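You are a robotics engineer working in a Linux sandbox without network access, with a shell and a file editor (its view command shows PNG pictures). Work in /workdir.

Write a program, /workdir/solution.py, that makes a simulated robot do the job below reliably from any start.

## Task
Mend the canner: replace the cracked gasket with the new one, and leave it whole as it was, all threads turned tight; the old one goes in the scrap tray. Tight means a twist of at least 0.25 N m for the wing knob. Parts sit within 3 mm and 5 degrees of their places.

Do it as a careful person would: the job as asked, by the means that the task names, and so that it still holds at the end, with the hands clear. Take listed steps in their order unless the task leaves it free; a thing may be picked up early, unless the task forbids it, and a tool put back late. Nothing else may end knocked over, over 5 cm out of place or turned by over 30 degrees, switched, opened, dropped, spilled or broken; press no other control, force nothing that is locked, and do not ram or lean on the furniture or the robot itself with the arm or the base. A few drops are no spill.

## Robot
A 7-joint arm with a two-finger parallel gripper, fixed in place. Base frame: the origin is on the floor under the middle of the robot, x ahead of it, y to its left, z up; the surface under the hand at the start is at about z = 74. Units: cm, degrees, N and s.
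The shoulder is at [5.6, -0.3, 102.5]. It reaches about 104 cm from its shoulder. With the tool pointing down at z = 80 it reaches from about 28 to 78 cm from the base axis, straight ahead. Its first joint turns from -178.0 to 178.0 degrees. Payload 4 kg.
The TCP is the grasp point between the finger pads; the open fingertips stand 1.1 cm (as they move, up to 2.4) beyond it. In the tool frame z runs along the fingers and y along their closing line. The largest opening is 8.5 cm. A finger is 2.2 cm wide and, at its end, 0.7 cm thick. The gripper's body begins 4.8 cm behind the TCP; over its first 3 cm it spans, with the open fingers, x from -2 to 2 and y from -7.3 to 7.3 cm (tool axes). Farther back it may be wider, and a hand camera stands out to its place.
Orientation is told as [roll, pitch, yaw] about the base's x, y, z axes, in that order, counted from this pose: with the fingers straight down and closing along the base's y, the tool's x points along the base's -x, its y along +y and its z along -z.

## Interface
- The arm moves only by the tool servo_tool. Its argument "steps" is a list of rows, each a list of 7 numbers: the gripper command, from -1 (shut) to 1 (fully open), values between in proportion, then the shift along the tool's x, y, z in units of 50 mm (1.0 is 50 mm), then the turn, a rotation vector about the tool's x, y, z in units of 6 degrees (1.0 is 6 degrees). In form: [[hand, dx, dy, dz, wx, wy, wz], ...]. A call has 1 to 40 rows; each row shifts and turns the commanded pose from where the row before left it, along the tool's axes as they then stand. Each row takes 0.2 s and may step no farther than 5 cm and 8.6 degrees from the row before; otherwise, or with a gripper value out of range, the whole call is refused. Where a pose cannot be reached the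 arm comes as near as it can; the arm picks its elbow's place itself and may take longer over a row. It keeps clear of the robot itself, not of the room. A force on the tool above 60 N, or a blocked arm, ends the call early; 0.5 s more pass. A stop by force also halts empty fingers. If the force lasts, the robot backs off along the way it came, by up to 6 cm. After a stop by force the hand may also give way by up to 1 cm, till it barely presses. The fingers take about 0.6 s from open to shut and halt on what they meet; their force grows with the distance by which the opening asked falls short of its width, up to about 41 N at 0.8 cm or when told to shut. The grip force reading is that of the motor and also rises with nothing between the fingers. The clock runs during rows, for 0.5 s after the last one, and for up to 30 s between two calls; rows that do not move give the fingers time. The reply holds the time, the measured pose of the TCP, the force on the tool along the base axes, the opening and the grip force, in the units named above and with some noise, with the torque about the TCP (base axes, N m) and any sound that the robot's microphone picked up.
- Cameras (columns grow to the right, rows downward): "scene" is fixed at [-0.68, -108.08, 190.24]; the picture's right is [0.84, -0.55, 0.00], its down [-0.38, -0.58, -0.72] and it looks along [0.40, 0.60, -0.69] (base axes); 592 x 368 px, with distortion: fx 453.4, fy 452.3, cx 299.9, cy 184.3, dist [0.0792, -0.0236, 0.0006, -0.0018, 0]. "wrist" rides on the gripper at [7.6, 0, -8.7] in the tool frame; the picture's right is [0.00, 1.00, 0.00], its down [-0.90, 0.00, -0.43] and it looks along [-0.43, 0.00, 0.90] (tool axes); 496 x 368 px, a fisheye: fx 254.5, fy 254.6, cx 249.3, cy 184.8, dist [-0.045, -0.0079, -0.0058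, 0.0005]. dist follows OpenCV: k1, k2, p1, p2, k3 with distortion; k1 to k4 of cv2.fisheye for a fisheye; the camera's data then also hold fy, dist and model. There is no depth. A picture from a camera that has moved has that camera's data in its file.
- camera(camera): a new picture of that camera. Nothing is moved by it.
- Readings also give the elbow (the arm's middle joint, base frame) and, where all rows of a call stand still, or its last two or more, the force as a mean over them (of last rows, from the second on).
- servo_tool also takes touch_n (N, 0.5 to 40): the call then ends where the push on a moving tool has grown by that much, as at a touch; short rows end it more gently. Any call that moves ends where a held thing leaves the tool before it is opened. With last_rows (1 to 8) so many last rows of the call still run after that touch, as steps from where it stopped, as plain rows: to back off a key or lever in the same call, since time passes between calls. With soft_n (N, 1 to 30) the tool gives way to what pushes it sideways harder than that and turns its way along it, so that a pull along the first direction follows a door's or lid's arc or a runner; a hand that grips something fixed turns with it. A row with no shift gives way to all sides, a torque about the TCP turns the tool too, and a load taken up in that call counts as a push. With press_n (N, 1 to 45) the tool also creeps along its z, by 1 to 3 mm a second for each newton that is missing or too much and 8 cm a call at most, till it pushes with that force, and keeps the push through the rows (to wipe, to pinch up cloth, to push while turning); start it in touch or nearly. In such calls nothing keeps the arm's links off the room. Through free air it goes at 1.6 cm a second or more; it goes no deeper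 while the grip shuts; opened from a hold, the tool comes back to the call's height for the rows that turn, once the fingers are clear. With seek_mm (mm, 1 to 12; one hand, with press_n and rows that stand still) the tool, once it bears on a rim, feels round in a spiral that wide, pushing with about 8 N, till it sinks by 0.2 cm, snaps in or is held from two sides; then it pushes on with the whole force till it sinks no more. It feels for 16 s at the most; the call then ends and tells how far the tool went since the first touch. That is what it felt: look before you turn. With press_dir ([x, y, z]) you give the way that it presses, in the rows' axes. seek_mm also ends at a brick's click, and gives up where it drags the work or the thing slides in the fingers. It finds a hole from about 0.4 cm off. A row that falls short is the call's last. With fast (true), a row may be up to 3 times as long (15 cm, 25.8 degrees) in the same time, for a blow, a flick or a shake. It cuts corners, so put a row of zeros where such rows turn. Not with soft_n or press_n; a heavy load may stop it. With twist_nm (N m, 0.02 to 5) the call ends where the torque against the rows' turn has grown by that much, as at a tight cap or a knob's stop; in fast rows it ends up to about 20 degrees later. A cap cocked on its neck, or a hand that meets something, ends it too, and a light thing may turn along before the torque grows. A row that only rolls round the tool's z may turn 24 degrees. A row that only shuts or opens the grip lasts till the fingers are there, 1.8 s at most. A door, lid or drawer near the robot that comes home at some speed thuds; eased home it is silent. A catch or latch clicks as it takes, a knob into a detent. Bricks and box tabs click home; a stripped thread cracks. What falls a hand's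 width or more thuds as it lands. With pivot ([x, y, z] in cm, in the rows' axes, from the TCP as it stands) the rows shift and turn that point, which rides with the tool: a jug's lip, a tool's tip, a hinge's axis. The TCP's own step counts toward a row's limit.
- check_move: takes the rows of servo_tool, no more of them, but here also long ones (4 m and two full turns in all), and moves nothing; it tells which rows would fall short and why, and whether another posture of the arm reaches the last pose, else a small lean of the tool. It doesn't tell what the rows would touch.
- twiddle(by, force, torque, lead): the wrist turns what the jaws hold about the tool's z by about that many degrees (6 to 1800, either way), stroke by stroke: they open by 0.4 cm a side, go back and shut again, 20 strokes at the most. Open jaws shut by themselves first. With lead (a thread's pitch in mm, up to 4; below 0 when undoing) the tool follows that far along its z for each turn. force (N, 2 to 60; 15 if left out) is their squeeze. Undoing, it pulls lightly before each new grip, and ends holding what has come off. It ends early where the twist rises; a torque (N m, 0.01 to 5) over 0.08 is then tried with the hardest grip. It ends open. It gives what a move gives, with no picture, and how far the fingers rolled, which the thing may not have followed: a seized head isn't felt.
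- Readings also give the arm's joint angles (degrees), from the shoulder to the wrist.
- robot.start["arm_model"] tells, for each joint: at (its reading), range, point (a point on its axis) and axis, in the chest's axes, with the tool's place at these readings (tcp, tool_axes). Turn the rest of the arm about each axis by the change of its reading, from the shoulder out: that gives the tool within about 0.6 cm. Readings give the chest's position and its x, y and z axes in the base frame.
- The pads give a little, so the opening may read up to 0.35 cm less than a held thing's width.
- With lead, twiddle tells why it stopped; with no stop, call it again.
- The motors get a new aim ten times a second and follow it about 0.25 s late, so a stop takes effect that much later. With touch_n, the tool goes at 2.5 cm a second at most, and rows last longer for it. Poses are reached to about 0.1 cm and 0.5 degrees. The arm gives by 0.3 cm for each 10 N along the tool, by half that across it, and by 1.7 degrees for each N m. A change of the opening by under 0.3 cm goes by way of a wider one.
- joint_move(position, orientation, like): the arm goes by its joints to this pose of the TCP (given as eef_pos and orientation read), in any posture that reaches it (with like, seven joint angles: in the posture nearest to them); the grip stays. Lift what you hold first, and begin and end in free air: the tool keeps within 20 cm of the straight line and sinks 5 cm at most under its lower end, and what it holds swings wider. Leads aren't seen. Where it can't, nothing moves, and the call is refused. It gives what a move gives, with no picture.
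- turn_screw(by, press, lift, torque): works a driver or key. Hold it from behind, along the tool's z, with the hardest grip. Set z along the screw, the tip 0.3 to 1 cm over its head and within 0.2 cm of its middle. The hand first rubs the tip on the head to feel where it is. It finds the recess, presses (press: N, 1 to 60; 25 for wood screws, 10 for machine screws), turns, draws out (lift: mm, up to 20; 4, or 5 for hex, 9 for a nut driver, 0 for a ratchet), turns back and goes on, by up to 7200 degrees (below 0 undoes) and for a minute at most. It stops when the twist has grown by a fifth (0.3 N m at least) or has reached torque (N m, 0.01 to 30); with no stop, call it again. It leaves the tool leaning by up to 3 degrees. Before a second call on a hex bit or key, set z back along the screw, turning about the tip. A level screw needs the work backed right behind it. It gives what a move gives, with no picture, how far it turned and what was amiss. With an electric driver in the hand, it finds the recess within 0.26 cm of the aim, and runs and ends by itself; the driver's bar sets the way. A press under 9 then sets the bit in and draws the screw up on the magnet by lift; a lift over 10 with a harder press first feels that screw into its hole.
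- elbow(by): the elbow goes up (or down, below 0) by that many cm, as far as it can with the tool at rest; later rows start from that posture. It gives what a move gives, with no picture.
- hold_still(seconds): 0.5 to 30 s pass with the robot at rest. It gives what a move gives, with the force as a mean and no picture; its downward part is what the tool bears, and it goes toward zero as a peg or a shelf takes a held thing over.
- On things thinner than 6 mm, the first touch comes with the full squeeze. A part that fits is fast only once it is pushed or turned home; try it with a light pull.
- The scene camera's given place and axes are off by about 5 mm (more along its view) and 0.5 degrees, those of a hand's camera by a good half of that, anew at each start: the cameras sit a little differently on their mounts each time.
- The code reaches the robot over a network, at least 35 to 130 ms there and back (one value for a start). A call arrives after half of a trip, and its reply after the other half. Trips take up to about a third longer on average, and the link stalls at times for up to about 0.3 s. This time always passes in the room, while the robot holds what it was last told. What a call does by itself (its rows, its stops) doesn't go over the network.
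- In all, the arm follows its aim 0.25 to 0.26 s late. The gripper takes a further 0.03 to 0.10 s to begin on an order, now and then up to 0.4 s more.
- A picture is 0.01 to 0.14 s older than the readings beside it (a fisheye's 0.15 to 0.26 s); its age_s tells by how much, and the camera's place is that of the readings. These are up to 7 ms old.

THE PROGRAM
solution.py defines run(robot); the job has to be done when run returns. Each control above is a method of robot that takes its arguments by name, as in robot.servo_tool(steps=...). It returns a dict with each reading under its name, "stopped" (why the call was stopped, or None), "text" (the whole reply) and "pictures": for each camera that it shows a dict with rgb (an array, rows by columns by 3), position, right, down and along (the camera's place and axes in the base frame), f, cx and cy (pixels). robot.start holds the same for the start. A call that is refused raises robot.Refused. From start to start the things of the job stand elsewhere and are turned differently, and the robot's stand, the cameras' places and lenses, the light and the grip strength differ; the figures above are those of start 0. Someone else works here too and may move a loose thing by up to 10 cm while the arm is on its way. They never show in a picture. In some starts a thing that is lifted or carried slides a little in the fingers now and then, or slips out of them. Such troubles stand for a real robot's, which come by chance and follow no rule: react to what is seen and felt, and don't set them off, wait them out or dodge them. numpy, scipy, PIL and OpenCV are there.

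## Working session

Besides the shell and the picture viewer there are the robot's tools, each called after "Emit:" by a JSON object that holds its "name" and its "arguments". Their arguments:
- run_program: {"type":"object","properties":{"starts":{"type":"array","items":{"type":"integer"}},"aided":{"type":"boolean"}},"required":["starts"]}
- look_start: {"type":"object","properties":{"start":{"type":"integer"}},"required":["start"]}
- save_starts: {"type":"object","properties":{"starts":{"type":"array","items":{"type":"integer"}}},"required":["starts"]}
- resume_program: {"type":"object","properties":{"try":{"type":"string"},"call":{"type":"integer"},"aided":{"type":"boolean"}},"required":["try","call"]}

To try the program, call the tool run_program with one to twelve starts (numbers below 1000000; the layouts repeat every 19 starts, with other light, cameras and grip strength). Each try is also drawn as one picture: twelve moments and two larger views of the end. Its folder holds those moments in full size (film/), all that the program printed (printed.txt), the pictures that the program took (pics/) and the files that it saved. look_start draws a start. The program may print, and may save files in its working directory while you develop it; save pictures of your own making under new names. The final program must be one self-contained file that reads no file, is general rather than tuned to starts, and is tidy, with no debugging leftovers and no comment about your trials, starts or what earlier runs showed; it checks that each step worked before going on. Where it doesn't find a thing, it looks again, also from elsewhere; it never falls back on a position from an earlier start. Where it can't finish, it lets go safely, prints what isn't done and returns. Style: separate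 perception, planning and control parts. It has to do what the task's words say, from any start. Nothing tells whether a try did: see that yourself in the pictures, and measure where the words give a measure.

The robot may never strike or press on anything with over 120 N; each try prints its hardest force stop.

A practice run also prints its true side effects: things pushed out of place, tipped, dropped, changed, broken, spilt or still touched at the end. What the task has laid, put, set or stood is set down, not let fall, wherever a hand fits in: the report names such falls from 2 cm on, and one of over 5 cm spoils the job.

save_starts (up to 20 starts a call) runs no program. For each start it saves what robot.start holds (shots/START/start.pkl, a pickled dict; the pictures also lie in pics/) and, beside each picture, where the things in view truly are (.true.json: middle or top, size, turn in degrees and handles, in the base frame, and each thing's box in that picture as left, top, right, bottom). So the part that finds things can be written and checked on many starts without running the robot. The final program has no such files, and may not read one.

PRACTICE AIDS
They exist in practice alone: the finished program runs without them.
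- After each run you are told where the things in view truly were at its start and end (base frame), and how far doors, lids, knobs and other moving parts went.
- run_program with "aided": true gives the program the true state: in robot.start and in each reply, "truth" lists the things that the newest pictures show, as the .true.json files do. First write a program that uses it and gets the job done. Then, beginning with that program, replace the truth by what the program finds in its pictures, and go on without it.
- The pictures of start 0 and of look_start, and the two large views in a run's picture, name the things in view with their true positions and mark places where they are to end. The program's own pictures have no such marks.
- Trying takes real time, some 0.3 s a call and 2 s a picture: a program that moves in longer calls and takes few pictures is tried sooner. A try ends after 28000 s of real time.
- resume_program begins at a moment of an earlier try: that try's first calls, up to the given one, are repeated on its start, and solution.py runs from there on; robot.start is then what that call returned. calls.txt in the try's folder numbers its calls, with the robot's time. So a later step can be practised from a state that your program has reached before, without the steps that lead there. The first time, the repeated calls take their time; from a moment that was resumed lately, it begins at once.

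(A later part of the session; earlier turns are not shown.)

```bash
cd /workdir && cat src/a_common.py src/b_view.py src/c_fit.py
```

```text
"""Replaces the cracked gasket of a pressure canner.

The canner is drawn within reach by its handle, the three wing knobs are run off,
the lid is set aside and the gaskets are exchanged. Then it is all put together
again, tightened by feel, and the canner is slid back to where it stood.

Lengths are in cm and angles in degrees. A pose is [x, y, z, yaw, lean_x, lean_y]
in the base frame: a turn about z, followed by a lean given as a rotation vector.
"""
import copy
import itertools
from collections import namedtuple
from contextlib import contextmanager, suppress
from functools import partial

import cv2
import numpy as np
from scipy.spatial.transform import Rotation

# =============================================================================
# Dimensions and geometry
# =============================================================================

TABLE = 74.0

RIM_HEIGHT = 13.5           # the pot's rim above the table
POT_RADIUS = 11.8
STUD_CIRCLE = 13.4
STUD_ANGLES = (90, 210, 330)  # counted from the lid's handle
STUD_HEIGHT = 3.1           # above the rim

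RING_INNER, RING_OUTER, RING_HEIGHT = 10.3, 11.3, 1.2
RING_RADIUS = (RING_INNER + RING_OUTER) / 2

FLANGE_RADIUS, FLANGE_HEIGHT = 11.8, 0.9
HANDLE_HEIGHT = 8.5

HUB_RADIUS, HUB_HEIGHT, BORE_RADIUS = 1.2, 1.2, 0.48
WING_REACH, KNOB_HEIGHT = 2.5, 2.8
PITCH = 0.15
KNOBS = ("first knob", "second knob", "third knob")     # in the order of the studs

TRAY_HALF, TRAY_FLOOR, TRAY_HEIGHT = 13.5, 0.4, 2.2

RIM = TABLE + RIM_HEIGHT
LID_SEAT = RIM + RING_HEIGHT
KNOB_SEAT = LID_SEAT + FLANGE_HEIGHT
STUD_TOP = RIM + STUD_HEIGHT

# Height of the TCP over a thing's foot when the thing is taken.
LID_GRIP, RING_GRIP, KNOB_GRIP = 7.05, 2.7, 2.65

UP = np.array([0.0, 0.0, 1.0])
TOOL_DOWN = np.diag([-1.0, 1.0, -1.0])


class Trouble(Exception):
    """A step of the job can't be brought to its end."""


class FellShort(Trouble):
    """The arm hasn't reached a pose."""


class Dropped(Exception):
    """What was held has left the fingers."""


def attempts(count, failure):
    """Counts the tries at something, and gives up after the last."""
    yield from range(count)
    raise Trouble(failure)


def wrap(angle, period=360):
    return (angle + period / 2) % period - period / 2


def heading(angle):
    """Level unit vectors at the given angles."""
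    a = np.radians(angle)
    return np.stack([np.cos(a), np.sin(a), np.zeros_like(a)], -1)


def bearing(vector):
    return np.degrees(np.arctan2(vector[..., 1], vector[..., 0]))


def gap(a, b):
    """Level distance between points or poses."""
    return np.linalg.norm(np.asarray(a)[..., :2] - np.asarray(b)[..., :2], axis=-1)


def pose_at(place, z, yaw=0.0):
    return np.array([place[0], place[1], z, yaw, 0.0, 0.0])


def raised(pose, dz):
    return pose + np.array([0, 0, dz, 0, 0, 0])


def turned(pose, angle):
    return pose + np.array([0, 0, 0, angle, 0, 0])


def unwound(pose, yaw):
    """The same pose, with whole turns added that bring it nearest to a yaw."""
    return turned(pose, 360 * np.round((yaw - pose[3]) / 360))


def rotation(vector):
    return cv2.Rodrigues(np.radians(np.asarray(vector, float)))[0]


def axes_of(pose):
    return rotation([pose[4], pose[5], 0]) @ rotation([0, 0, pose[3]])


def pose_of(position, axes, yaw_near):
    yaw = np.degrees(np.arctan2(axes[1, 0] - axes[0, 1], axes[0, 0] + axes[1, 1]))
    lean = Rotation.from_matrix(axes @ rotation([0, 0, -yaw])).as_rotvec(degrees=True)
    return np.array([*position, yaw_near + wrap(yaw - yaw_near), lean[0], lean[1]])


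def placed(pose, points):
    """Points of a thing's own frame, in the base frame."""
    return np.asarray(points, float) @ axes_of(pose).T + pose[:3]


def carried(thing, hand_before, hand_after):
    """The pose of a thing that has moved along with the hand."""
    turn = axes_of(hand_after) @ axes_of(hand_before).T
    position = hand_after[:3] + turn @ (thing[:3] - hand_before[:3])
    return pose_of(position, turn @ axes_of(thing), thing[3] + hand_after[3] - hand_before[3])


def twisted(pose, pivot, turn, shift=0.0):
    """The pose, turned about a point by a rotation vector, and shifted."""
    turn = rotation(turn)
    return pose_of(pivot + shift + turn @ (pose[:3] - pivot), turn @ axes_of(pose), pose[3])


def tilt_of(pose):
    return np.linalg.norm(pose[4:])


def studs_of(canner):
    return [canner[:3] + STUD_CIRCLE * heading(canner[3] + a) for a in STUD_ANGLES]


def box(xs, ys, zs):
    return np.array(list(itertools.product(xs, ys, zs)), float)


def circle(radius, z, count):
    return radius * heading(np.arange(count) * 360 / count) + z * UP


def fingertip_depth(opening):
    """How far the fingertips stand beyond the TCP."""
    return 2.37 - 1.27 * (opening / 8.5) ** 2


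# =============================================================================
# Perception: pictures
# =============================================================================

def ramp(value, low, high):
    return np.clip((value - low) / (high - low), 0, 1).astype(np.float32)


def finger_shapes(opening):
    """Convex pieces, in the tool frame, that enclose the gripper."""
    half, tip = opening / 2, fingertip_depth(opening)
    shapes = [box((-3, 3), (-4, 4), (-9, -5.5))]
    for side in (-1, 1):
        pad = box((-1.3, 1.3), (half - 0.1, half + 1.0), (tip + 0.2, tip - 4))
        joint = box((-1.6, 1.6), (half - 0.1, half + 2.9), (tip - 3.9, tip - 5.5))
        root = box((-2.1, 2.1), (0.6, half / 2 + 5.8), (-6.5,))
        shapes += [np.vstack(parts) * [1, side, 1] for parts in ((pad, joint[joint[:, 1] < half]), (joint, root))]
    return shapes


class Optics:
    """What is learnt about the hand camera in the course of a run."""

    def __init__(self):
        self.mount = np.zeros(6)                # shift and turn from the nominal place
        self.gains = np.ones(3, np.float32)     # white balance

    def balance(self, views):
        """Sets the white balance so that the table top, the commonest colour, has a standard hue."""
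        spots = box(np.arange(30, 60), np.arange(-30, 30), (TABLE,))
        colours = np.vstack([v.sample(v.raw, spots)[v.shows(spots)] for v in views]) + 6
        hue = np.log(colours[:, [0, 2]] / colours[:, [1]])
        typical = np.median(hue, axis=0)
        typical = np.median(hue[np.abs(hue - typical).max(axis=1) < 0.12], axis=0)
        red, blue = np.exp(np.array([-0.15, 0.10]) - typical)
        self.gains = np.array([red, 1, blue], np.float32)


class View:
    """One picture of the hand camera, with the means to relate it to the base frame."""

    def __init__(self, picture, optics, hand, opening):
        self.optics, self.hand, self.opening = optics, hand, opening
        self.raw = np.asarray(picture["rgb"], np.float32)
        self.nominal_place = np.array(picture["position"], float)
        axes = np.array([picture["right"], picture["down"], picture["along"]], float)
        self.nominal_axes = Rotation.from_matrix(axes).as_matrix()
        self.focal = np.array([picture["f"], picture.get("fy", picture["f"])])
        self.centre = np.array([picture["cx"], picture["cy"]])
        self.distortion = np.array(picture["dist"], float)[:4]
        self.clear = self._clear_pixels()
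        self._maps = {}

    @property
    def place(self):
        return self.nominal_place + self.optics.mount[:3] @ self.nominal_axes

    def project(self, points, mount=None):
        mount = self.optics.mount if mount is None else mount
        q = ((points - self.nominal_place) @ self.nominal_axes.T - mount[:3]) @ rotation(mount[3:])
        off_axis = np.hypot(q[..., 0], q[..., 1]) + 1e-9
        angle = np.minimum(np.arctan2(off_axis, q[..., 2]), 1.4)
        bent = angle * np.polyval([*self.distortion[::-1], 1], angle ** 2)
        return q[..., :2] * (bent / off_axis)[..., None] * self.focal + self.centre

    def silhouette(self, shapes, corner=(0, 0), size=None, zoom=1):
        """Mask of convex shapes, given in the base frame, within a window of the picture."""
        mask = np.zeros(size or self.raw.shape[:2], np.uint8)
        for shape in shapes:
            pixels = np.round((self.project(shape) - corner) * zoom * 16).astype(np.int32)
            cv2.fillConvexPoly(mask, cv2.convexHull(pixels), 1, shift=4)
        return mask

    def _clear_pixels(self):
        """The pixels that show the room rather than the gripper or the lens's dark corners."""
        rows, columns = np.indices(self.raw.shape[:2])
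        lit = np.hypot(columns - self.centre[0], rows - self.centre[1]) < 0.97 * self.focal[0]
        lit[:2] = lit[-2:] = lit[:, :2] = lit[:, -2:] = False
        fingers = self.silhouette([placed(self.hand, s @ TOOL_DOWN) for s in finger_shapes(self.opening)])
        return (lit & (cv2.dilate(fingers, np.ones((7, 7), np.uint8)) == 0)).astype(np.float32)

    def without(self, shapes):
        """A copy that leaves out what the shapes hide."""
        other = copy.copy(self)
        other.clear = self.clear * (1 - self.silhouette(shapes))
        return other

    @staticmethod
    def read(image, pixels):
        grid = pixels.astype(np.float32).reshape(-1, pixels.shape[-2], 2)
        values = cv2.remap(image, grid, None, cv2.INTER_LINEAR)
        return values.reshape(pixels.shape[:-1] + image.shape[2:])

    def sample(self, image, points):
        return self.read(image, self.project(points))

    def shows(self, points):
        return self.sample(self.clear, points) > 0.99

    def map(self, name):
        """The balanced colours, or how well each pixel fits a class of colour (0 to 1)."""
        if not self._maps:
            rgb = self.raw * self.optics.gains
            soft = cv2.GaussianBlur(rgb, (0, 0), 0.8)
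            r, g, b = np.log(soft + 6).transpose(2, 0, 1)
            light = soft.mean(axis=2)
            usual = np.clip(np.median(light[self.clear > 0]), 70, 130)
            dark = ramp(light / usual, 0.62, 0.38)
            red = ramp(r - g, 0.12, 0.45) * ramp(g - b, 0.42, 0.27)
            yellow = ramp(g - b, 0.35, 0.65) * ramp(r - g, 0.36, 0.26)
            blue = ramp(b - r, 0.06, 0.16) * ramp(light / usual, 0.2, 0.3)
            grey = (1 - blue) * ramp(r - b, 0.45, 0.25)
            knob = np.maximum(grey * ramp(light / usual, 1.0, 0.75), ramp(light / usual, 0.42, 0.3))
            self._maps = dict(rgb=rgb, dark=dark, red=red, yellow=yellow, blue=blue, grey=grey,
                              metal=grey * (1 - dark), knob=knob)
        return self._maps[name]


def grid_of(x_range, y_range, cell):
    """The points of a level raster, indexed [x, y]."""
    return np.stack(np.meshgrid(np.arange(*x_range, cell), np.arange(*y_range, cell), 0.0, indexing="ij"), -1)[:, :, 0]


def top_view(views, name, grid, z):
    """A colour class as it lies in a level plane, from -1 to 1, and 0 where no view shows it."""
    points = grid + z * UP
    seen = np.array([v.sample(v.clear, points) for v in views])
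    values = np.array([v.sample(v.map(name), points) for v in views])
    return ((2 * values - 1) * seen).sum(axis=0) / np.maximum(seen.sum(axis=0), 1)


# =============================================================================
# Perception: finding things by their pattern and fitting their outlines
# =============================================================================

# Points of a thing, all at one height, where a colour class is expected (or isn't, if weight < 0).
Patch = namedtuple("Patch", "name points weight")
# Points of a thing's upper edge, their outward normals, and the height of the wall below them.
Outline = namedtuple("Outline", "points normals wall")
Fit = namedtuple("Fit", "pose support spread")


def search(views, pattern, z, centre, reach, yaws=(0,), cell=0.4, possible=None):
    """The best pose for a pattern within reach of a centre, and its score (at most 1).

    possible, if given, tells for an array of places whether the thing can be there.
    """
    half = int(max(gap(p.points, (0, 0)).max() for p in pattern) / cell) + 2
    span = reach + half * cell
    grid = grid_of((centre[0] - span, centre[0] + span), (centre[1] - span, centre[1] + span), cell)
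    layers = [top_view(views, p.name, grid, z + p.points[0, 2]) for p in pattern]
    places = grid[half:-half, half:-half]
    allowed = (gap(places, centre) <= reach) & (True if possible is None else possible(places))
    best = (-2.0, None)
    for yaw in yaws:
        score = 0
        for patch, layer in zip(pattern, layers):
            cells = np.round(placed(pose_at((0, 0), 0, yaw), patch.points)[:, :2] / cell).astype(int) + half
            kernel = np.zeros((2 * half + 1, 2 * half + 1), np.float32)
            np.add.at(kernel, tuple(cells.T), patch.weight / len(cells))
            score = score + cv2.matchTemplate(layer, kernel, cv2.TM_CCORR)
        score = np.where(allowed, score / sum(abs(p.weight) for p in pattern), -1)
        peak = np.unravel_index(score.argmax(), score.shape)
        if score[peak] > best[0]:
            best = (score[peak], pose_at(places[peak], z, yaw))
    return best[1], best[0]


def steps_along(profiles, width=3):
    """Means just before and just after each sample of the profiles."""
    total = np.cumsum(profiles, axis=1)
    means = (total[:, width:] - total[:, :-width]) / width
    return means[:, :-width], means[:, width:]


def metal_edge(view, pixels):
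    """Strength of a step from bare metal to anything else."""
    inner, outer = steps_along(view.read(view.map("rgb"), pixels))
    light = inner.mean(axis=-1)
    change = outer - inner
    step = np.hypot(change.mean(axis=-1), 1.5 * (change[..., 2] - change[..., 0]))
    neutral = ramp(np.abs(np.log((inner[..., 2] + 6) / (inner[..., 0] + 6))), 0.24, 0.14)
    before, after = steps_along(view.read(view.map("metal"), pixels), 3)
    return step / (light + 40) * neutral * ramp(light, 35, 60) * (0.25 + ramp(before - after, 0, 0.3))


def class_edge(name):
    """Strength of a step in colour that leads out of a colour class."""
    def strength(view, pixels):
        inner, outer = steps_along(view.read(view.map("rgb"), pixels))
        step = np.linalg.norm(outer - inner, axis=-1) / (np.maximum(inner, outer).mean(axis=-1) + 40)
        before, after = steps_along(view.read(cv2.GaussianBlur(view.map(name), (0, 0), 2.0), pixels))
        return step * ramp(before - after, 0, 0.08)
    return strength


def match_edges(view, outline, pose, reach, edge):
    """Looks across the outline for edges. Returns model points, found pixels and directions."""
    world = placed(pose, outline.points)
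    normals = outline.normals @ axes_of(pose).T
    sight = view.place - world
    wall_shows = (sight * normals).sum(axis=1) > 0.03 * sight[:, 2]
    points = outline.points - np.outer(wall_shows, UP) * (outline.wall or 0)
    world = placed(pose, points)
    pixels = view.project(world)
    along = view.project(world + 0.05 * np.cross(normals, UP)) - pixels
    across = np.stack([along[:, 1], -along[:, 0]], -1) / np.linalg.norm(along, axis=1)[:, None]
    scale = ((view.project(world + 0.05 * normals) - pixels) * across).sum(axis=1) / 0.05
    across *= np.sign(scale)[:, None]
    limit = np.clip(np.abs(scale) * reach, 1.5, 20)
    offsets = np.arange(-np.ceil(limit.max()) - 2, np.ceil(limit.max()) + 2.1, 0.5)
    lines = pixels[:, None] + offsets[:, None] * across[:, None]
    sideways = across[:, None, ::-1] * [1, -1]
    strength = np.mean([edge(view, lines + s * sideways) for s in (-1, 0, 1)], axis=0)
    shifts = offsets[3:-3] + 0.25
    usable = (view.read(view.clear, lines)[:, 3:-3] > 0.99) & (np.abs(shifts) <= limit[:, None])
    strength = np.where(usable, strength * np.exp(-0.3 * (shifts / limit[:, None]) ** 2), 0)
    peak = np.clip(strength.argmax(axis=1), 1, len(shifts) - 2)
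    left, top, right = (strength[np.arange(len(peak)), peak + k] for k in (-1, 0, 1))
    shift = shifts[peak] + np.clip(0.25 * (right - left) / np.maximum(2 * top - left - right, 1e-6), -0.5, 0.5)
    sought = view.shows(world) & (~wall_shows | (outline.wall is not None))
    found = sought & (top > 0.04) & (left > 0) & (right > 0)
    return points[found], (pixels + shift[:, None] * across)[found], across[found], sought.sum()


def fit_outline(views, outline, edge, guess, doubt, reaches=(0.9, 0.5, 0.25), mount_doubt=np.zeros(6)):
    """Fits a pose to the edges in the views. doubt is how far each figure of the guess may be off.

    With mount_doubt the camera's mount is fitted as well, and updated.
    """
    optics = views[0].optics
    prior = np.concatenate([guess, optics.mount])
    scale = np.concatenate([doubt, mount_doubt])
    free = np.flatnonzero(scale)
    state = prior.copy()
    for reach in reaches:
        matches = [match_edges(v, outline, state[:6], reach, edge) for v in views]

        def errors(x):
            return np.concatenate([((v.project(placed(x[:6], points), x[6:]) - pixels) * across).sum(axis=1)
                                   for v, (points, pixels, across, _) in zip(views, matches)])

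        for tolerance in np.array([10, 5, 3, 3, 3]) * max(reach, 0.2):
            error = errors(state)
            slopes = np.stack([(errors(state + 1e-3 * np.eye(12)[i]) - error) / 1e-3 for i in free], -1)
            weight = 1 / (1 + (error / tolerance) ** 2) ** 2
            normal = slopes.T @ (slopes * weight[:, None]) + np.diag(scale[free] ** -2.0)
            pull = slopes.T @ (weight * error) + (state - prior)[free] / scale[free] ** 2
            state[free] -= np.linalg.solve(normal, pull)
        optics.mount = state[6:].copy()
    spread = np.zeros(12)
    spread[free] = np.sqrt(np.diag(np.linalg.inv(normal)))
    support = (np.abs(errors(state)) < 1.2).sum() / max(sum(m[3] for m in matches), 30)
    return Fit(state[:6], support, spread[:6])



def fit_level_or_leaning(views, outline, edge, guess, doubt, reaches=(0.9, 0.5, 0.25)):
    """Pictures tell height and lean poorly, so they are left as guessed unless the outline speaks against that."""
    level = fit_outline(views, outline, edge, guess, np.multiply(doubt, (1, 1, 0, 1, 0, 0)), reaches)
    leaning = fit_outline(views, outline, edge, guess, doubt, reaches)
    return level if level.support > 0.65 * leaning.support else leaning
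```

```bash
cd /workdir && cat src/d_things.py src/e_right.py
```

```text
# =============================================================================
# Perception: what the things of the job look like
# =============================================================================

def about_studs(points):
    """The same points at each stud; x counts outward from the stud."""
    points = np.asarray(points, float) + [STUD_CIRCLE, 0, 0]
    return np.vstack([placed(pose_at((0, 0), 0, a), points) for a in STUD_ANGLES])


def between_lugs(points, margin):
    distance = np.min([np.abs(wrap(bearing(points) - a)) for a in STUD_ANGLES], axis=0)
    return points[distance > margin]


def lug_outline(radius, taper, z):
    """Points and normals of three tapered, round-ended lugs."""
    normals = heading(np.linspace(taper - 90, 90 - taper, 15))
    points = radius * normals
    for side, length in itertools.product((-1, 1), (0.3, 0.6, 0.9, 1.2, 1.5)):
        normal = heading(side * (90 - taper))
        points = np.vstack([points, radius * normal + length * heading(side * (180 - taper))])
        normals = np.vstack([normals, normal])
    return about_studs(points + z * UP), about_studs(normals) - about_studs(0 * normals)


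def lid_outline():
    rim = between_lugs(circle(FLANGE_RADIUS, FLANGE_HEIGHT, 120), 13)
    points, normals = lug_outline(1.5, 15.0, FLANGE_HEIGHT)
    return Outline(np.vstack([rim, points]), np.vstack([heading(bearing(rim)), normals]), None)


def lugged_pattern(radius, z):
    beside_lugs = [(0, 2.9, z), (0, -2.9, z), (2.3, 0, z), (1.6, 1.9, z), (1.6, -1.9, z)]
    return [Patch("blue", circle(radius - 0.7, z, 60), -1.0),
            Patch("blue", between_lugs(circle(radius + 1.0, z, 60), 16), 1.0),
            Patch("blue", about_studs(circle(0.9, z, 8)), -0.7),
            Patch("blue", about_studs(beside_lugs), 0.4)]


def ring_pattern(name):
    return [Patch(name, circle(RING_RADIUS + offset, 0.7 * RING_HEIGHT, 90), weight)
            for offset, weight in ((0, 1.0), (1.7, -0.5), (-1.7, -0.5))]


def square(half, z, count):
    """Points along the sides of a square, short of its corners, and their outward normals."""
    side = box((half,), np.linspace(-0.8, 0.8, count) * half, (z,))
    turns = [pose_at((0, 0), 0, a) for a in (0, 90, 180, 270)]
    return np.vstack([placed(t, side) for t in turns]), np.repeat(heading([t[3] for t in turns]), count, axis=0)


def knob_shapes():
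    """The hub and the two wings."""
    hub = np.vstack([circle(HUB_RADIUS, z, 16) for z in (0, HUB_HEIGHT)])
    profile = ((0.8, 0.1), (1.7, 0.4), (2.46, 1.35), (2.46, 2.45), (2.2, 2.73), (1.45, 2.6), (0.85, 1.35))
    wing = np.array([(x, y, z) for x, z in profile for y in (-0.24, 0.24)])
    return [hub, wing, wing * [-1, 1, 1]]


def filled(shape, spacing):
    """Points spread through a convex shape, its corners among them."""
    points = np.linspace(shape[:, None], shape, 13).reshape(-1, 3)
    return points[np.unique(np.round(points / spacing), axis=0, return_index=True)[1]]


LID_OUTLINE = lid_outline()
POT_OUTLINE = Outline(*lug_outline(1.37, 17.7, 0.0), None)
RING_OUTLINE = Outline(np.vstack([circle(r, RING_HEIGHT, 120) for r in (RING_OUTER, RING_INNER)]),
                       np.vstack([circle(r, 0, 120) for r in (1, -1)]), RING_HEIGHT)
TRAY_OUTLINE = Outline(*square(TRAY_HALF, TRAY_HEIGHT, 20), TRAY_HEIGHT)
KNOB_SHAPES, KNOB_BORE = knob_shapes(), circle(BORE_RADIUS, 0.0, 16)
KNOB_POINTS = np.vstack([filled(shape, 0.15) for shape in KNOB_SHAPES])
KNOB_MOVES = np.diag([0.2, 0.2, 0.2, 6.0, 6.0, 6.0])
COLOURS = {"new gasket": "red", "old gasket": "grey"}

LID_PATTERN = lugged_pattern(FLANGE_RADIUS, FLANGE_HEIGHT) + [
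    Patch("dark", box(np.linspace(-4, 4, 9), (-0.5, 0.5), (HANDLE_HEIGHT,)), 0.7),
    Patch("metal", box(np.linspace(-4, 4, 9), (-5, -7), (2.0,)), 0.4)]
POT_PATTERN = lugged_pattern(POT_RADIUS, 0.0)
TRAY_PATTERN = [Patch("yellow", square(TRAY_HALF + offset, TRAY_HEIGHT / 2, 15)[0], weight)
                for offset, weight in ((-1.2, 1.0), (-7.0, 0.5), (1.4, -1.0))]
KNOB_PATTERN = [Patch("knob", np.vstack([circle(r, HUB_HEIGHT, 8) for r in (0.4, 0.8)]), 1.0),
                Patch("knob", circle(3.6, HUB_HEIGHT, 24), -1.0)]
HANDLE_BAR = box((-5.5, 5.5), (-1.1, 1.1), (HANDLE_HEIGHT - 1.6, HANDLE_HEIGHT))

# How a knob may come to rest: its tilt, its turn about its own axis and the height of its middle.
KNOB_RESTS = [(0, 0, 1.4), (90, 21, 1.15), (90, -21, 1.15), (121, 0, 1.0), (0, 0, 2.3),
              (37, 0, 1.8), (37, 60, 1.8), (37, 120, 1.8)]


def grain_of(image):
    """The direction of the edges, as a doubled angle's cosine and sine, each times the squared slope; and that."""
    x, y = cv2.Sobel(image, cv2.CV_32F, 1, 0, scale=1 / 8), cv2.Sobel(image, cv2.CV_32F, 0, 1, scale=1 / 8)
    return np.array([x * x - y * y, 2 * x * y, x * x + y * y])


class Window:
    """The part of a view around a point, at a set scale, for comparing with a thing's silhouette."""

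    SIZE = (240, 240)

    def __init__(self, view, middle, radius):
        span = radius * view.focal[0] / np.linalg.norm(middle - view.place)
        self.view, self.zoom, self.corner = view, self.SIZE[0] / 2 / span, view.project(middle) - span
        warp = self.zoom * np.column_stack([np.eye(2), -self.corner])
        self.clear, colour, rgb = (cv2.warpAffine(image, warp, self.SIZE, borderMode=cv2.BORDER_REPLICATE)
                                   for image in (view.clear, view.map("knob"), view.map("rgb")))
        self.colour = colour * self.clear
        r, g, b = cv2.split(np.log(cv2.GaussianBlur(rgb, (0, 0), 1.2) + 10))
        grain = grain_of(g) + grain_of(2 * (b - r))
        self.grain = grain[:2] * self.clear / (grain[2] + 0.001)

    def draw(self, pose, shapes):
        """The shapes' mask, cut out with a margin, and the rows and columns that it covers."""
        mask = self.view.silhouette([placed(pose, s) for s in shapes], self.corner, self.SIZE, self.zoom)
        x, y, width, height = cv2.boundingRect(mask)
        part = np.s_[max(y - 7, 0):y + height + 7, max(x - 7, 0):x + width + 7]
        return mask[part], part

    def edges(self, mask, part):
        """How well the picture's edges run along a mask's border, be it lighter or darker inside."""
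        border = grain_of(cv2.GaussianBlur(mask.astype(np.float32), (0, 0), 1.0))
        length = np.sqrt(border[2])
        agreement = (border[:2] * self.grain[:, part[0], part[1]]).sum(axis=0) / (length + 1e-6)
        return agreement.sum() / max((length * self.clear[part]).sum(), 0.4 * length.sum(), 1)

    def knob_match(self, pose):
        """How well a knob at this pose accounts for the colours and edges (at most 1)."""
        mask, part = self.draw(pose, KNOB_SHAPES)
        inside, halo = mask > 0, cv2.dilate(mask, np.ones((13, 13), np.uint8)) > mask
        area = max(self.clear[part][inside].sum(), 0.4 * inside.sum(), 1)
        colour = (self.colour[part][inside].sum() - self.colour[part][halo].sum()) / area
        from_above = (self.view.place - pose[:3]) @ axes_of(pose)[:, 2] > 0
        bore = self.edges(*self.draw(pose, [KNOB_BORE + from_above * HUB_HEIGHT * UP]))
        return 0.2 * colour + 0.6 * self.edges(mask, part) + 0.2 * bore


def middle_of(knob):
    return placed(knob, KNOB_HEIGHT / 2 * UP)


def fit_knob(views, guesses, moves, count=3):
    """Improves the best few guesses by ever smaller moves (a shift, and a turn about the knob's middle).

    Returns the best pose and its match.
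    """
    windows = [Window(view, np.mean([middle_of(guess) for guess in guesses], axis=0), 5.0) for view in views]

    def match(pose):
        return np.mean([window.knob_match(pose) for window in windows])

    def improved(pose):
        best = match(pose)
        for scale, move, sign in itertools.product((1, 1, 0.5, 0.5, 0.25, 0.25, 0.12), moves, (1, -1)):
            for _ in range(4):
                trial = twisted(pose, middle_of(pose), sign * scale * move[3:], sign * scale * move[:3])
                score = match(trial)
                if score <= best:
                    break
                pose, best = trial, score
        return pose, best

    likely = sorted(guesses, key=windows[0].knob_match)[-30 * count:]
    return max(map(improved, sorted(likely, key=match)[-count:]), key=lambda found: found[1])


def shifted_about(poses, reach, step):
    offsets = np.arange(-reach, reach + 0.01, step)
    return [pose + shift for shift in np.pad(box(offsets, offsets, (0,)), ((0, 0), (0, 3))) for pose in poses]


def fit_upright_knob(view, place, doubt):
    """The pose of a knob that stands within doubt of a place, turned any way."""
    poses = [pose_at(place, place[2], yaw) for yaw in range(0, 180, 10)]
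    return fit_knob([view], shifted_about(poses, doubt, 0.3), KNOB_MOVES[[0, 1, 5]])


def fit_resting_knob(views, place):
    """The pose of a knob that stands, lies or leans near a place."""
    poses = []
    for tilt, spin, height in KNOB_RESTS:
        for yaw in range(0, 360 if tilt else 180, 15):
            axes = rotation(yaw * UP) @ rotation([tilt, 0, 0]) @ rotation(spin * UP)
            poses.append(pose_of(place[:3] + height * UP - KNOB_HEIGHT / 2 * axes[:, 2], axes, 0))
    return fit_knob(views, shifted_about(poses, 1.0, 0.5), KNOB_MOVES, count=8)


# =============================================================================
# Perception: where the things are. Each finder returns a pose, or None.
# =============================================================================

# A level on which a knob may lie: its height, a test of places, and convex shapes that may hide the knob.
Ground = namedtuple("Ground", "z possible cover")


def search_levels(views, pattern, near, reach, levels, yaws=(0,)):
    cell = 0.4 if reach < 20 else 0.6
    return max((search(views, pattern, z, near, reach, yaws, cell) for z in levels), key=lambda found: found[1])


def handle_match(views, lid):
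    middle = placed(lid, [HANDLE_HEIGHT * UP])
    windows = [Window(view, middle[0], 8.0) for view in views if view.shows(middle)[0]]
    return sum(window.edges(*window.draw(lid, [HANDLE_BAR])) for window in windows)


def find_lid(views, near, reach, levels=(LID_SEAT, TABLE)):
    """The outline repeats with each lug; the handle tells which way the lid is turned."""
    guess, score = search_levels(views, LID_PATTERN, near, reach, levels, near[3] + np.arange(-180, 180, 5))
    if score < 0.42:
        return None
    fit = fit_level_or_leaning(views, LID_OUTLINE, metal_edge, guess, (1, 1, 1, 4, 3, 3), (1.2, 0.9, 0.6, 0.4, 0.25))
    pose = max((turned(fit.pose, angle) for angle in (0, 120, -120)), key=partial(handle_match, views))
    return unwound(pose, near[3]) if fit.support > 0.25 else None


def find_open_pot(views, near, reach):
    guess, score = search_levels(views, POT_PATTERN, near, reach, (RIM,), near[3] + np.arange(-56, 57, 4))
    if score < 0.45:
        return None
    fit = fit_outline(views, POT_OUTLINE, metal_edge, guess, (1, 1, 0, 4, 0, 0), (0.8, 0.5, 0.3, 0.2))
    return fit.pose if fit.support > 0.3 else None


def find_gasket(colour, views, near, reach, levels=(TABLE, RIM)):
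    guess, score = search_levels(views, ring_pattern(colour), near, reach, levels)
    if score < 0.4:
        return None
    fit = fit_outline(views, RING_OUTLINE, class_edge(colour), guess, (1, 1, 0, 0, 0, 0))
    return fit.pose if fit.support > 0.25 else None


def find_old_gasket(views, near, reach):
    """Grey on grey doesn't show: a gasket that was on the pot and isn't seen elsewhere is taken to lie on it."""
    pose = find_gasket(COLOURS["old gasket"], views, near, reach, (TABLE,))
    return find_open_pot(views, near, reach) if pose is None and near[2] > RIM - 1 else pose


def find_tray(views, near, reach):
    guess, score = search_levels(views, TRAY_PATTERN, near, reach, (TABLE,), np.arange(0, 90, 6))
    if score < 0.45:
        return None
    fit = fit_outline(views, TRAY_OUTLINE, class_edge("yellow"), guess, (1, 1, 0, 4, 0, 0), (1.2, 0.7, 0.4))
    return fit.pose if fit.support > 0.25 else guess


def knob_like_places(views, near, reach, ground):
    """Yields places where something like a knob shows, each with its score and the nearest views of it."""
    views, tried = [view.without(ground.cover) for view in views], []

    def untried(places):
        return np.all([ground.possible(places)] + [gap(places, place) > 2.5 for place in tried], axis=0)

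    for _ in range(4):
        place, score = search(views, KNOB_PATTERN, ground.z, near, reach, cell=0.25, possible=untried)
        if score < 0.45:
            return
        tried.append(place)
        showing = [view for view in views if view.shows(placed(place, [HUB_HEIGHT * UP]))[0]]
        if showing:
            yield score, place, sorted(showing, key=lambda view: gap(view.place, place))[:3]


def find_loose_knob(views, near, reach, grounds):
    candidates = [found for ground in grounds for found in knob_like_places(views, near, reach, ground)]
    for _, place, showing in sorted(candidates, key=lambda found: -found[0])[:5]:
        pose, match = fit_resting_knob(showing, place)
        if match > 0.43:
            if tilt_of(pose) < 10:
                pose = pose_at(pose, pose[2], pose[3])
            clearance = placed(pose, KNOB_POINTS)[:, 2].min() - place[2]
            return raised(pose, -clearance) if clearance < 0.5 else pose
    return None


def find_standing_knob(view, place, doubt):
    pose, match = fit_upright_knob(view, place, doubt)
    return pose if match > 0.42 else None


def find_held_knob(view, expected):
    along_pads = np.concatenate([axes_of(view.hand)[:, 0], np.zeros(3)])
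    square_on = turned(expected, wrap(view.hand[3] - expected[3], 180))
    guesses = [turned(square_on + shift * along_pads, skew)
               for shift in np.linspace(-0.9, 0.9, 13) for skew in range(-24, 25, 8)]
    pose, match = fit_knob([view], guesses, [0.15 * along_pads, KNOB_MOVES[5]])
    return turned(pose, expected[3] - pose[3]) if match > 0.38 else None


def find_held(name, view, expected):
    """The pose of the thing in the fingers."""
    if name in KNOBS:
        return find_held_knob(view, expected)
    if name in COLOURS:
        fit = fit_level_or_leaning([view], RING_OUTLINE, class_edge(COLOURS[name]), expected, (0.5, 0.5, 0.2, 0, 2, 2))
    else:
        fit = fit_outline([view], LID_OUTLINE, metal_edge, expected, (0.5, 0.5, 0.2, 1, 1, 1), (0.9, 0.6, 0.4, 0.25))
    return fit.pose if fit.support > 0.3 else None


def calibrate_camera(views, lid):
    """Fits the camera's mount to views of the seated lid from several sides. Returns the lid's pose."""
    return fit_outline(views, LID_OUTLINE, metal_edge, pose_at(lid, LID_SEAT, lid[3]), (1, 1, 0, 4, 0, 0),
                       (0.9, 0.7, 0.5, 0.3, 0.2, 0.2), np.array([0.3, 0.3, 0.3, 0.4, 0.4, 0.4])).pose


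def hull_of(mask):
    hull = cv2.convexHull(cv2.findNonZero(mask.astype(np.uint8)))
    return cv2.fillConvexPoly(np.zeros(mask.shape, np.uint8), hull, 1)


def opened(mask, size):
    """The mask without its parts that are narrower than size."""
    return cv2.morphologyEx(mask.astype(np.uint8), cv2.MORPH_OPEN, np.ones((size, size), np.uint8))


def bare_table(views, grid, canner, flat_things, before):
    """Which points of a 1 cm grid are table top with nothing on it but the things of the job.

    flat_things lists the discs (x, y, radius) that they cover. What the canner hides is as it was before.
    """
    points = grid + TABLE * UP
    body = placed(canner, np.vstack([circle(r, z, 24) for r, z in ((12.5, -RIM_HEIGHT), (16, -4), (16, 5), (9, 10))]))
    shown = np.array([v.sample(v.clear, points) > 0.5 for v in views])
    hidden = np.array([v.sample(v.silhouette([body]), points) > 0 for v in views])
    blue = (shown & np.array([v.sample(v.map("blue"), points) > 0.4 for v in views])).any(axis=0)
    bare = blue | (before & shown.any(axis=0) & (hidden | ~shown).all(axis=0))
    for x, y, radius in flat_things:
        bare |= gap(grid, (x, y)) < radius + 1.5
    bare = opened(cv2.morphologyEx(bare.astype(np.uint8), cv2.MORPH_CLOSE, np.ones((3, 3), np.uint8)), 7)
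    _, parts, sizes, _ = cv2.connectedComponentsWithStats(bare, connectivity=4)
    bare = parts == 1 + sizes[1:, cv2.CC_STAT_AREA].argmax()
    return bare & (hull_of(opened(bare & blue, 3)) > 0)


# =============================================================================
# Planning: righting a knob that has fallen, or that the upright hand can't get at
# =============================================================================

PITCH_RANGE = (-35, 60)     # of the hand, about its closing line; above 0 the camera comes on top
RIGHTS_ITSELF = 43          # a knob that is let go with less tilt falls upright
PAD_HALF_WIDTH, FINGER_PLAY = 1.1, 1.3
OVERHEAD = TALL + 5

Grip = namedtuple("Grip", "cost hand width")


def pitched(position, yaw, pitch):
    return np.array([*position[:3], yaw, *(pitch * heading(yaw + 90)[:2])])


def hand_spheres(opening):
    """The gripper, the camera and the wrist as spheres (x, y, z, radius) in the hand's frame."""
    half, tip = opening / 2, -fingertip_depth(opening)
    pad = box(np.linspace(-1, 1, 5) * PAD_HALF_WIDTH, (half, half + 0.7), (tip, tip + 1.2, tip + 2.4))
    side = np.vstack([np.pad(pad, ((0, 0), (0, 1))), [0, half + 0.6, tip + 3.4, 1.1], [0, half + 1.4, tip + 5, 1.7],
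                      [0, 2.0, 7, 2.4], [0, 5.0, 7, 2.4]])
    return np.vstack([side, side * [1, -1, 1, 1], [-7.8, 0, 10, 4], [[0, 0, z, 5.2] for z in range(13, 34, 4)]])


class Obstacles:
    """All that a leaning hand has to keep clear of, but for the knob that it is after."""

    def __init__(self, scene, name):
        things = [discs_at(kind_of(other), pose, True) for other, pose in scene.things.items() if other not in KNOBS]
        knobs = [discs_at("knob", knob) for knob in scene.other_knobs(name)]
        table, robot = [0, 0, np.inf, 0, TABLE], [*SHOULDER[:2], 10, 0, SHOULDER[2] + 10]
        self.scene, self.discs = scene, np.vstack(things + knobs + [table, robot])

    def allow(self, hand, opening):
        spheres = hand_spheres(opening)
        centres = placed(hand, spheres[:, :3])
        z = centres[:, 2:]
        apart = np.max([gap(centres[:, None], self.discs) - self.discs[:, 2],
                        z - self.discs[:, 4], self.discs[:, 3] - z], axis=0).min(axis=1)
        from_strangers = np.maximum(self.scene.to_strangers(centres), z[:, 0] - TALL)
        return (np.minimum(apart, from_strangers) >= spheres[:, 3]).all()

    def way_to(self, hand, width, slant):
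        """Poses that lead down and then along the fingers, for the length slant, to the hand's pose; or None."""
        before = np.array([*placed(hand, slant * UP), *hand[3:]])
        way = [leaning_out(raised(before, shortfall(before[2], OVERHEAD))), before, hand]
        if not (in_reach(hand) and in_reach(before) and self.allow(hand, width)):
            return None
        poses = np.vstack([line(hand, before, 1.0), line(before, way[0], 3.0)])
        return way if all(self.allow(leaning_out(pose), width + FINGER_PLAY) for pose in poses) else None


def over_ground(hand, knob, width):
    """How far the lowest points of the knob and of the fingers are above the table."""
    fingertips = box((-PAD_HALF_WIDTH, PAD_HALF_WIDTH), (0,), (-fingertip_depth(width),))
    return placed(knob, KNOB_POINTS)[:, 2].min() - TABLE, placed(hand, fingertips)[:, 2].min() - TABLE


def righting(hand, knob, width):
    """The hand's pitch that brings a held knob nearest to upright, and how much it then lacks, in degrees."""
    x, _, z = axes_of(hand).T @ axes_of(knob)[:, 2]
    pitch = np.clip(np.degrees(np.arctan2(-x, z)), *PITCH_RANGE)
    end = pitched(hand, hand[3], pitch)
    righted = carried(knob, hand, end)
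    knob_height, finger_height = over_ground(end, righted, width)
    return pitch, tilt_of(righted) + 60 * excess(knob_height, finger_height)


def pinch(points, along, tip):
    """How pads that are centred at x = along and end at z = tip would close on points along y.

    Returns the middle and the width of the hold, and a measure of how unsure it is; or None.
    """
    depth = np.minimum(PAD_HALF_WIDTH - np.abs(points[:, 0] - along), points[:, 2] - tip)
    if depth.max() < 0.3:
        return None
    narrow, held, wide = (points[depth > margin] for margin in (0.2, 0, -0.2))
    low, high = held[:, 1].min(), held[:, 1].max()
    left, right = held[held[:, 1] < low + 0.08][:, ::2], held[held[:, 1] > high - 0.08][:, ::2]
    skew = gap(left[:, None], right).min() / max(high - low, 0.1)
    doubt = np.ptp(wide[:, 1]) - np.ptp(narrow[:, 1])
    return ((low + high) / 2, high - low, 3 * skew + 6 * doubt) if skew < 0.4 and doubt < 0.3 else None


def knob_grips(knob):
    """Yields the ways of holding a knob with the closing line level. Those that can stand it up cost less."""
    middle, points = middle_of(knob), placed(knob, KNOB_POINTS)
    for turn, pitch in itertools.product(range(0, 360, 15), (-35, -25, -12, 0, 12, 25, 35, 45)):
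        frame = pitched(middle, facing(knob, bearing(axes_of(knob)[:, 0]) + turn, 360), pitch)
        wrist = abs(frame[3] - azimuth(knob) - 180)
        own, (rise, _, upright) = (points - middle) @ axes_of(frame), axes_of(frame)[2]
        for along, lift in itertools.product((-1.0, -0.5, 0, 0.5, 1.0), (0.05, 0.45, 0.9)):
            tip = (points[:, 2].min() + lift - middle[2] - along * rise + PAD_HALF_WIDTH * abs(rise)) / upright
            hold = pinch(own, along, tip)
            if hold is not None and hold[1] > 1.5 and wrist < 145:
                across, width, unsure = hold
                hand = pitched(placed(frame, [along, across, tip + fingertip_depth(width)]), frame[3], pitch)
                final_pitch, lack = righting(hand, knob, width)
                effort = 0.1 * excess(lack, 12) + 0.01 * abs(final_pitch) if lack < RIGHTS_ITSELF else 8
                yield Grip(unsure + effort + 0.015 * abs(pitch) + 0.004 * wrist, hand, width)


def plan_awkward_grip(scene, name, failed):
    """The hand's way to the best grip at a knob that isn't like the failed ones, and the width of the hold."""
    obstacles = Obstacles(scene, name)

    def cost(grip):
        return grip.cost + 3 * sum(np.linalg.norm((grip.hand - hand)[3:]) < 20 for hand in failed)

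    for grip in sorted(knob_grips(scene.things[name]), key=cost):
        for slant in (4.5, 15):
            way = obstacles.way_to(grip.hand, grip.width, slant)
            if way is not None:
                return way, grip.width
    raise Trouble(f"the hand can't get at the {name}")


def plan_righting(scene, name, knob, hand, width):
    """The hand's way for setting a held knob on a free part of the table.

    It comes to stand if the hand can pitch far enough. If not, it is laid where the hand can lean to a better grip.
    """
    obstacles = Obstacles(scene, name)
    pitch, lack = righting(hand, knob, width)
    stands = lack < RIGHTS_ITSELF
    if not stands:
        pitch = hand[4:] @ heading(hand[3] + 90)[:2]

    def invites_better_grip(laid):
        yaw = facing(laid, bearing(axes_of(laid)[:, 2]) + 180, 360)
        better = pitched(pose_at(middle_of(laid), TABLE + KNOB_GRIP), yaw, PITCH_RANGE[0])
        return abs(yaw - azimuth(laid) - 180) < 100 and obstacles.way_to(better, width, 4.5) is not None

    places = scene.places(TABLE, (0,), (40, 66), 6.0, spacing=3)
    room = scene.room("knob", places, (name,))
    cost = 0.05 * gap(places, knob) + shortfall(room, 9) + shortfall(scene.footing(places), 12)
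    for place in places[room > 3][np.argsort(cost[room > 3])]:
        for turn in (0, 25, -25) if stands else (0, 45, -45, 90, -90, 120, -120):
            end = pitched(place, azimuth(place) + 180 + turn, pitch)
            end = raised(end, 0.1 - min(over_ground(end, carried(knob, hand, end), width)))
            way = obstacles.way_to(end, width, 0)
            if way is not None and (stands or invites_better_grip(carried(knob, hand, end))):
                return way
    raise Trouble(f"there is no room for the {name}")
```

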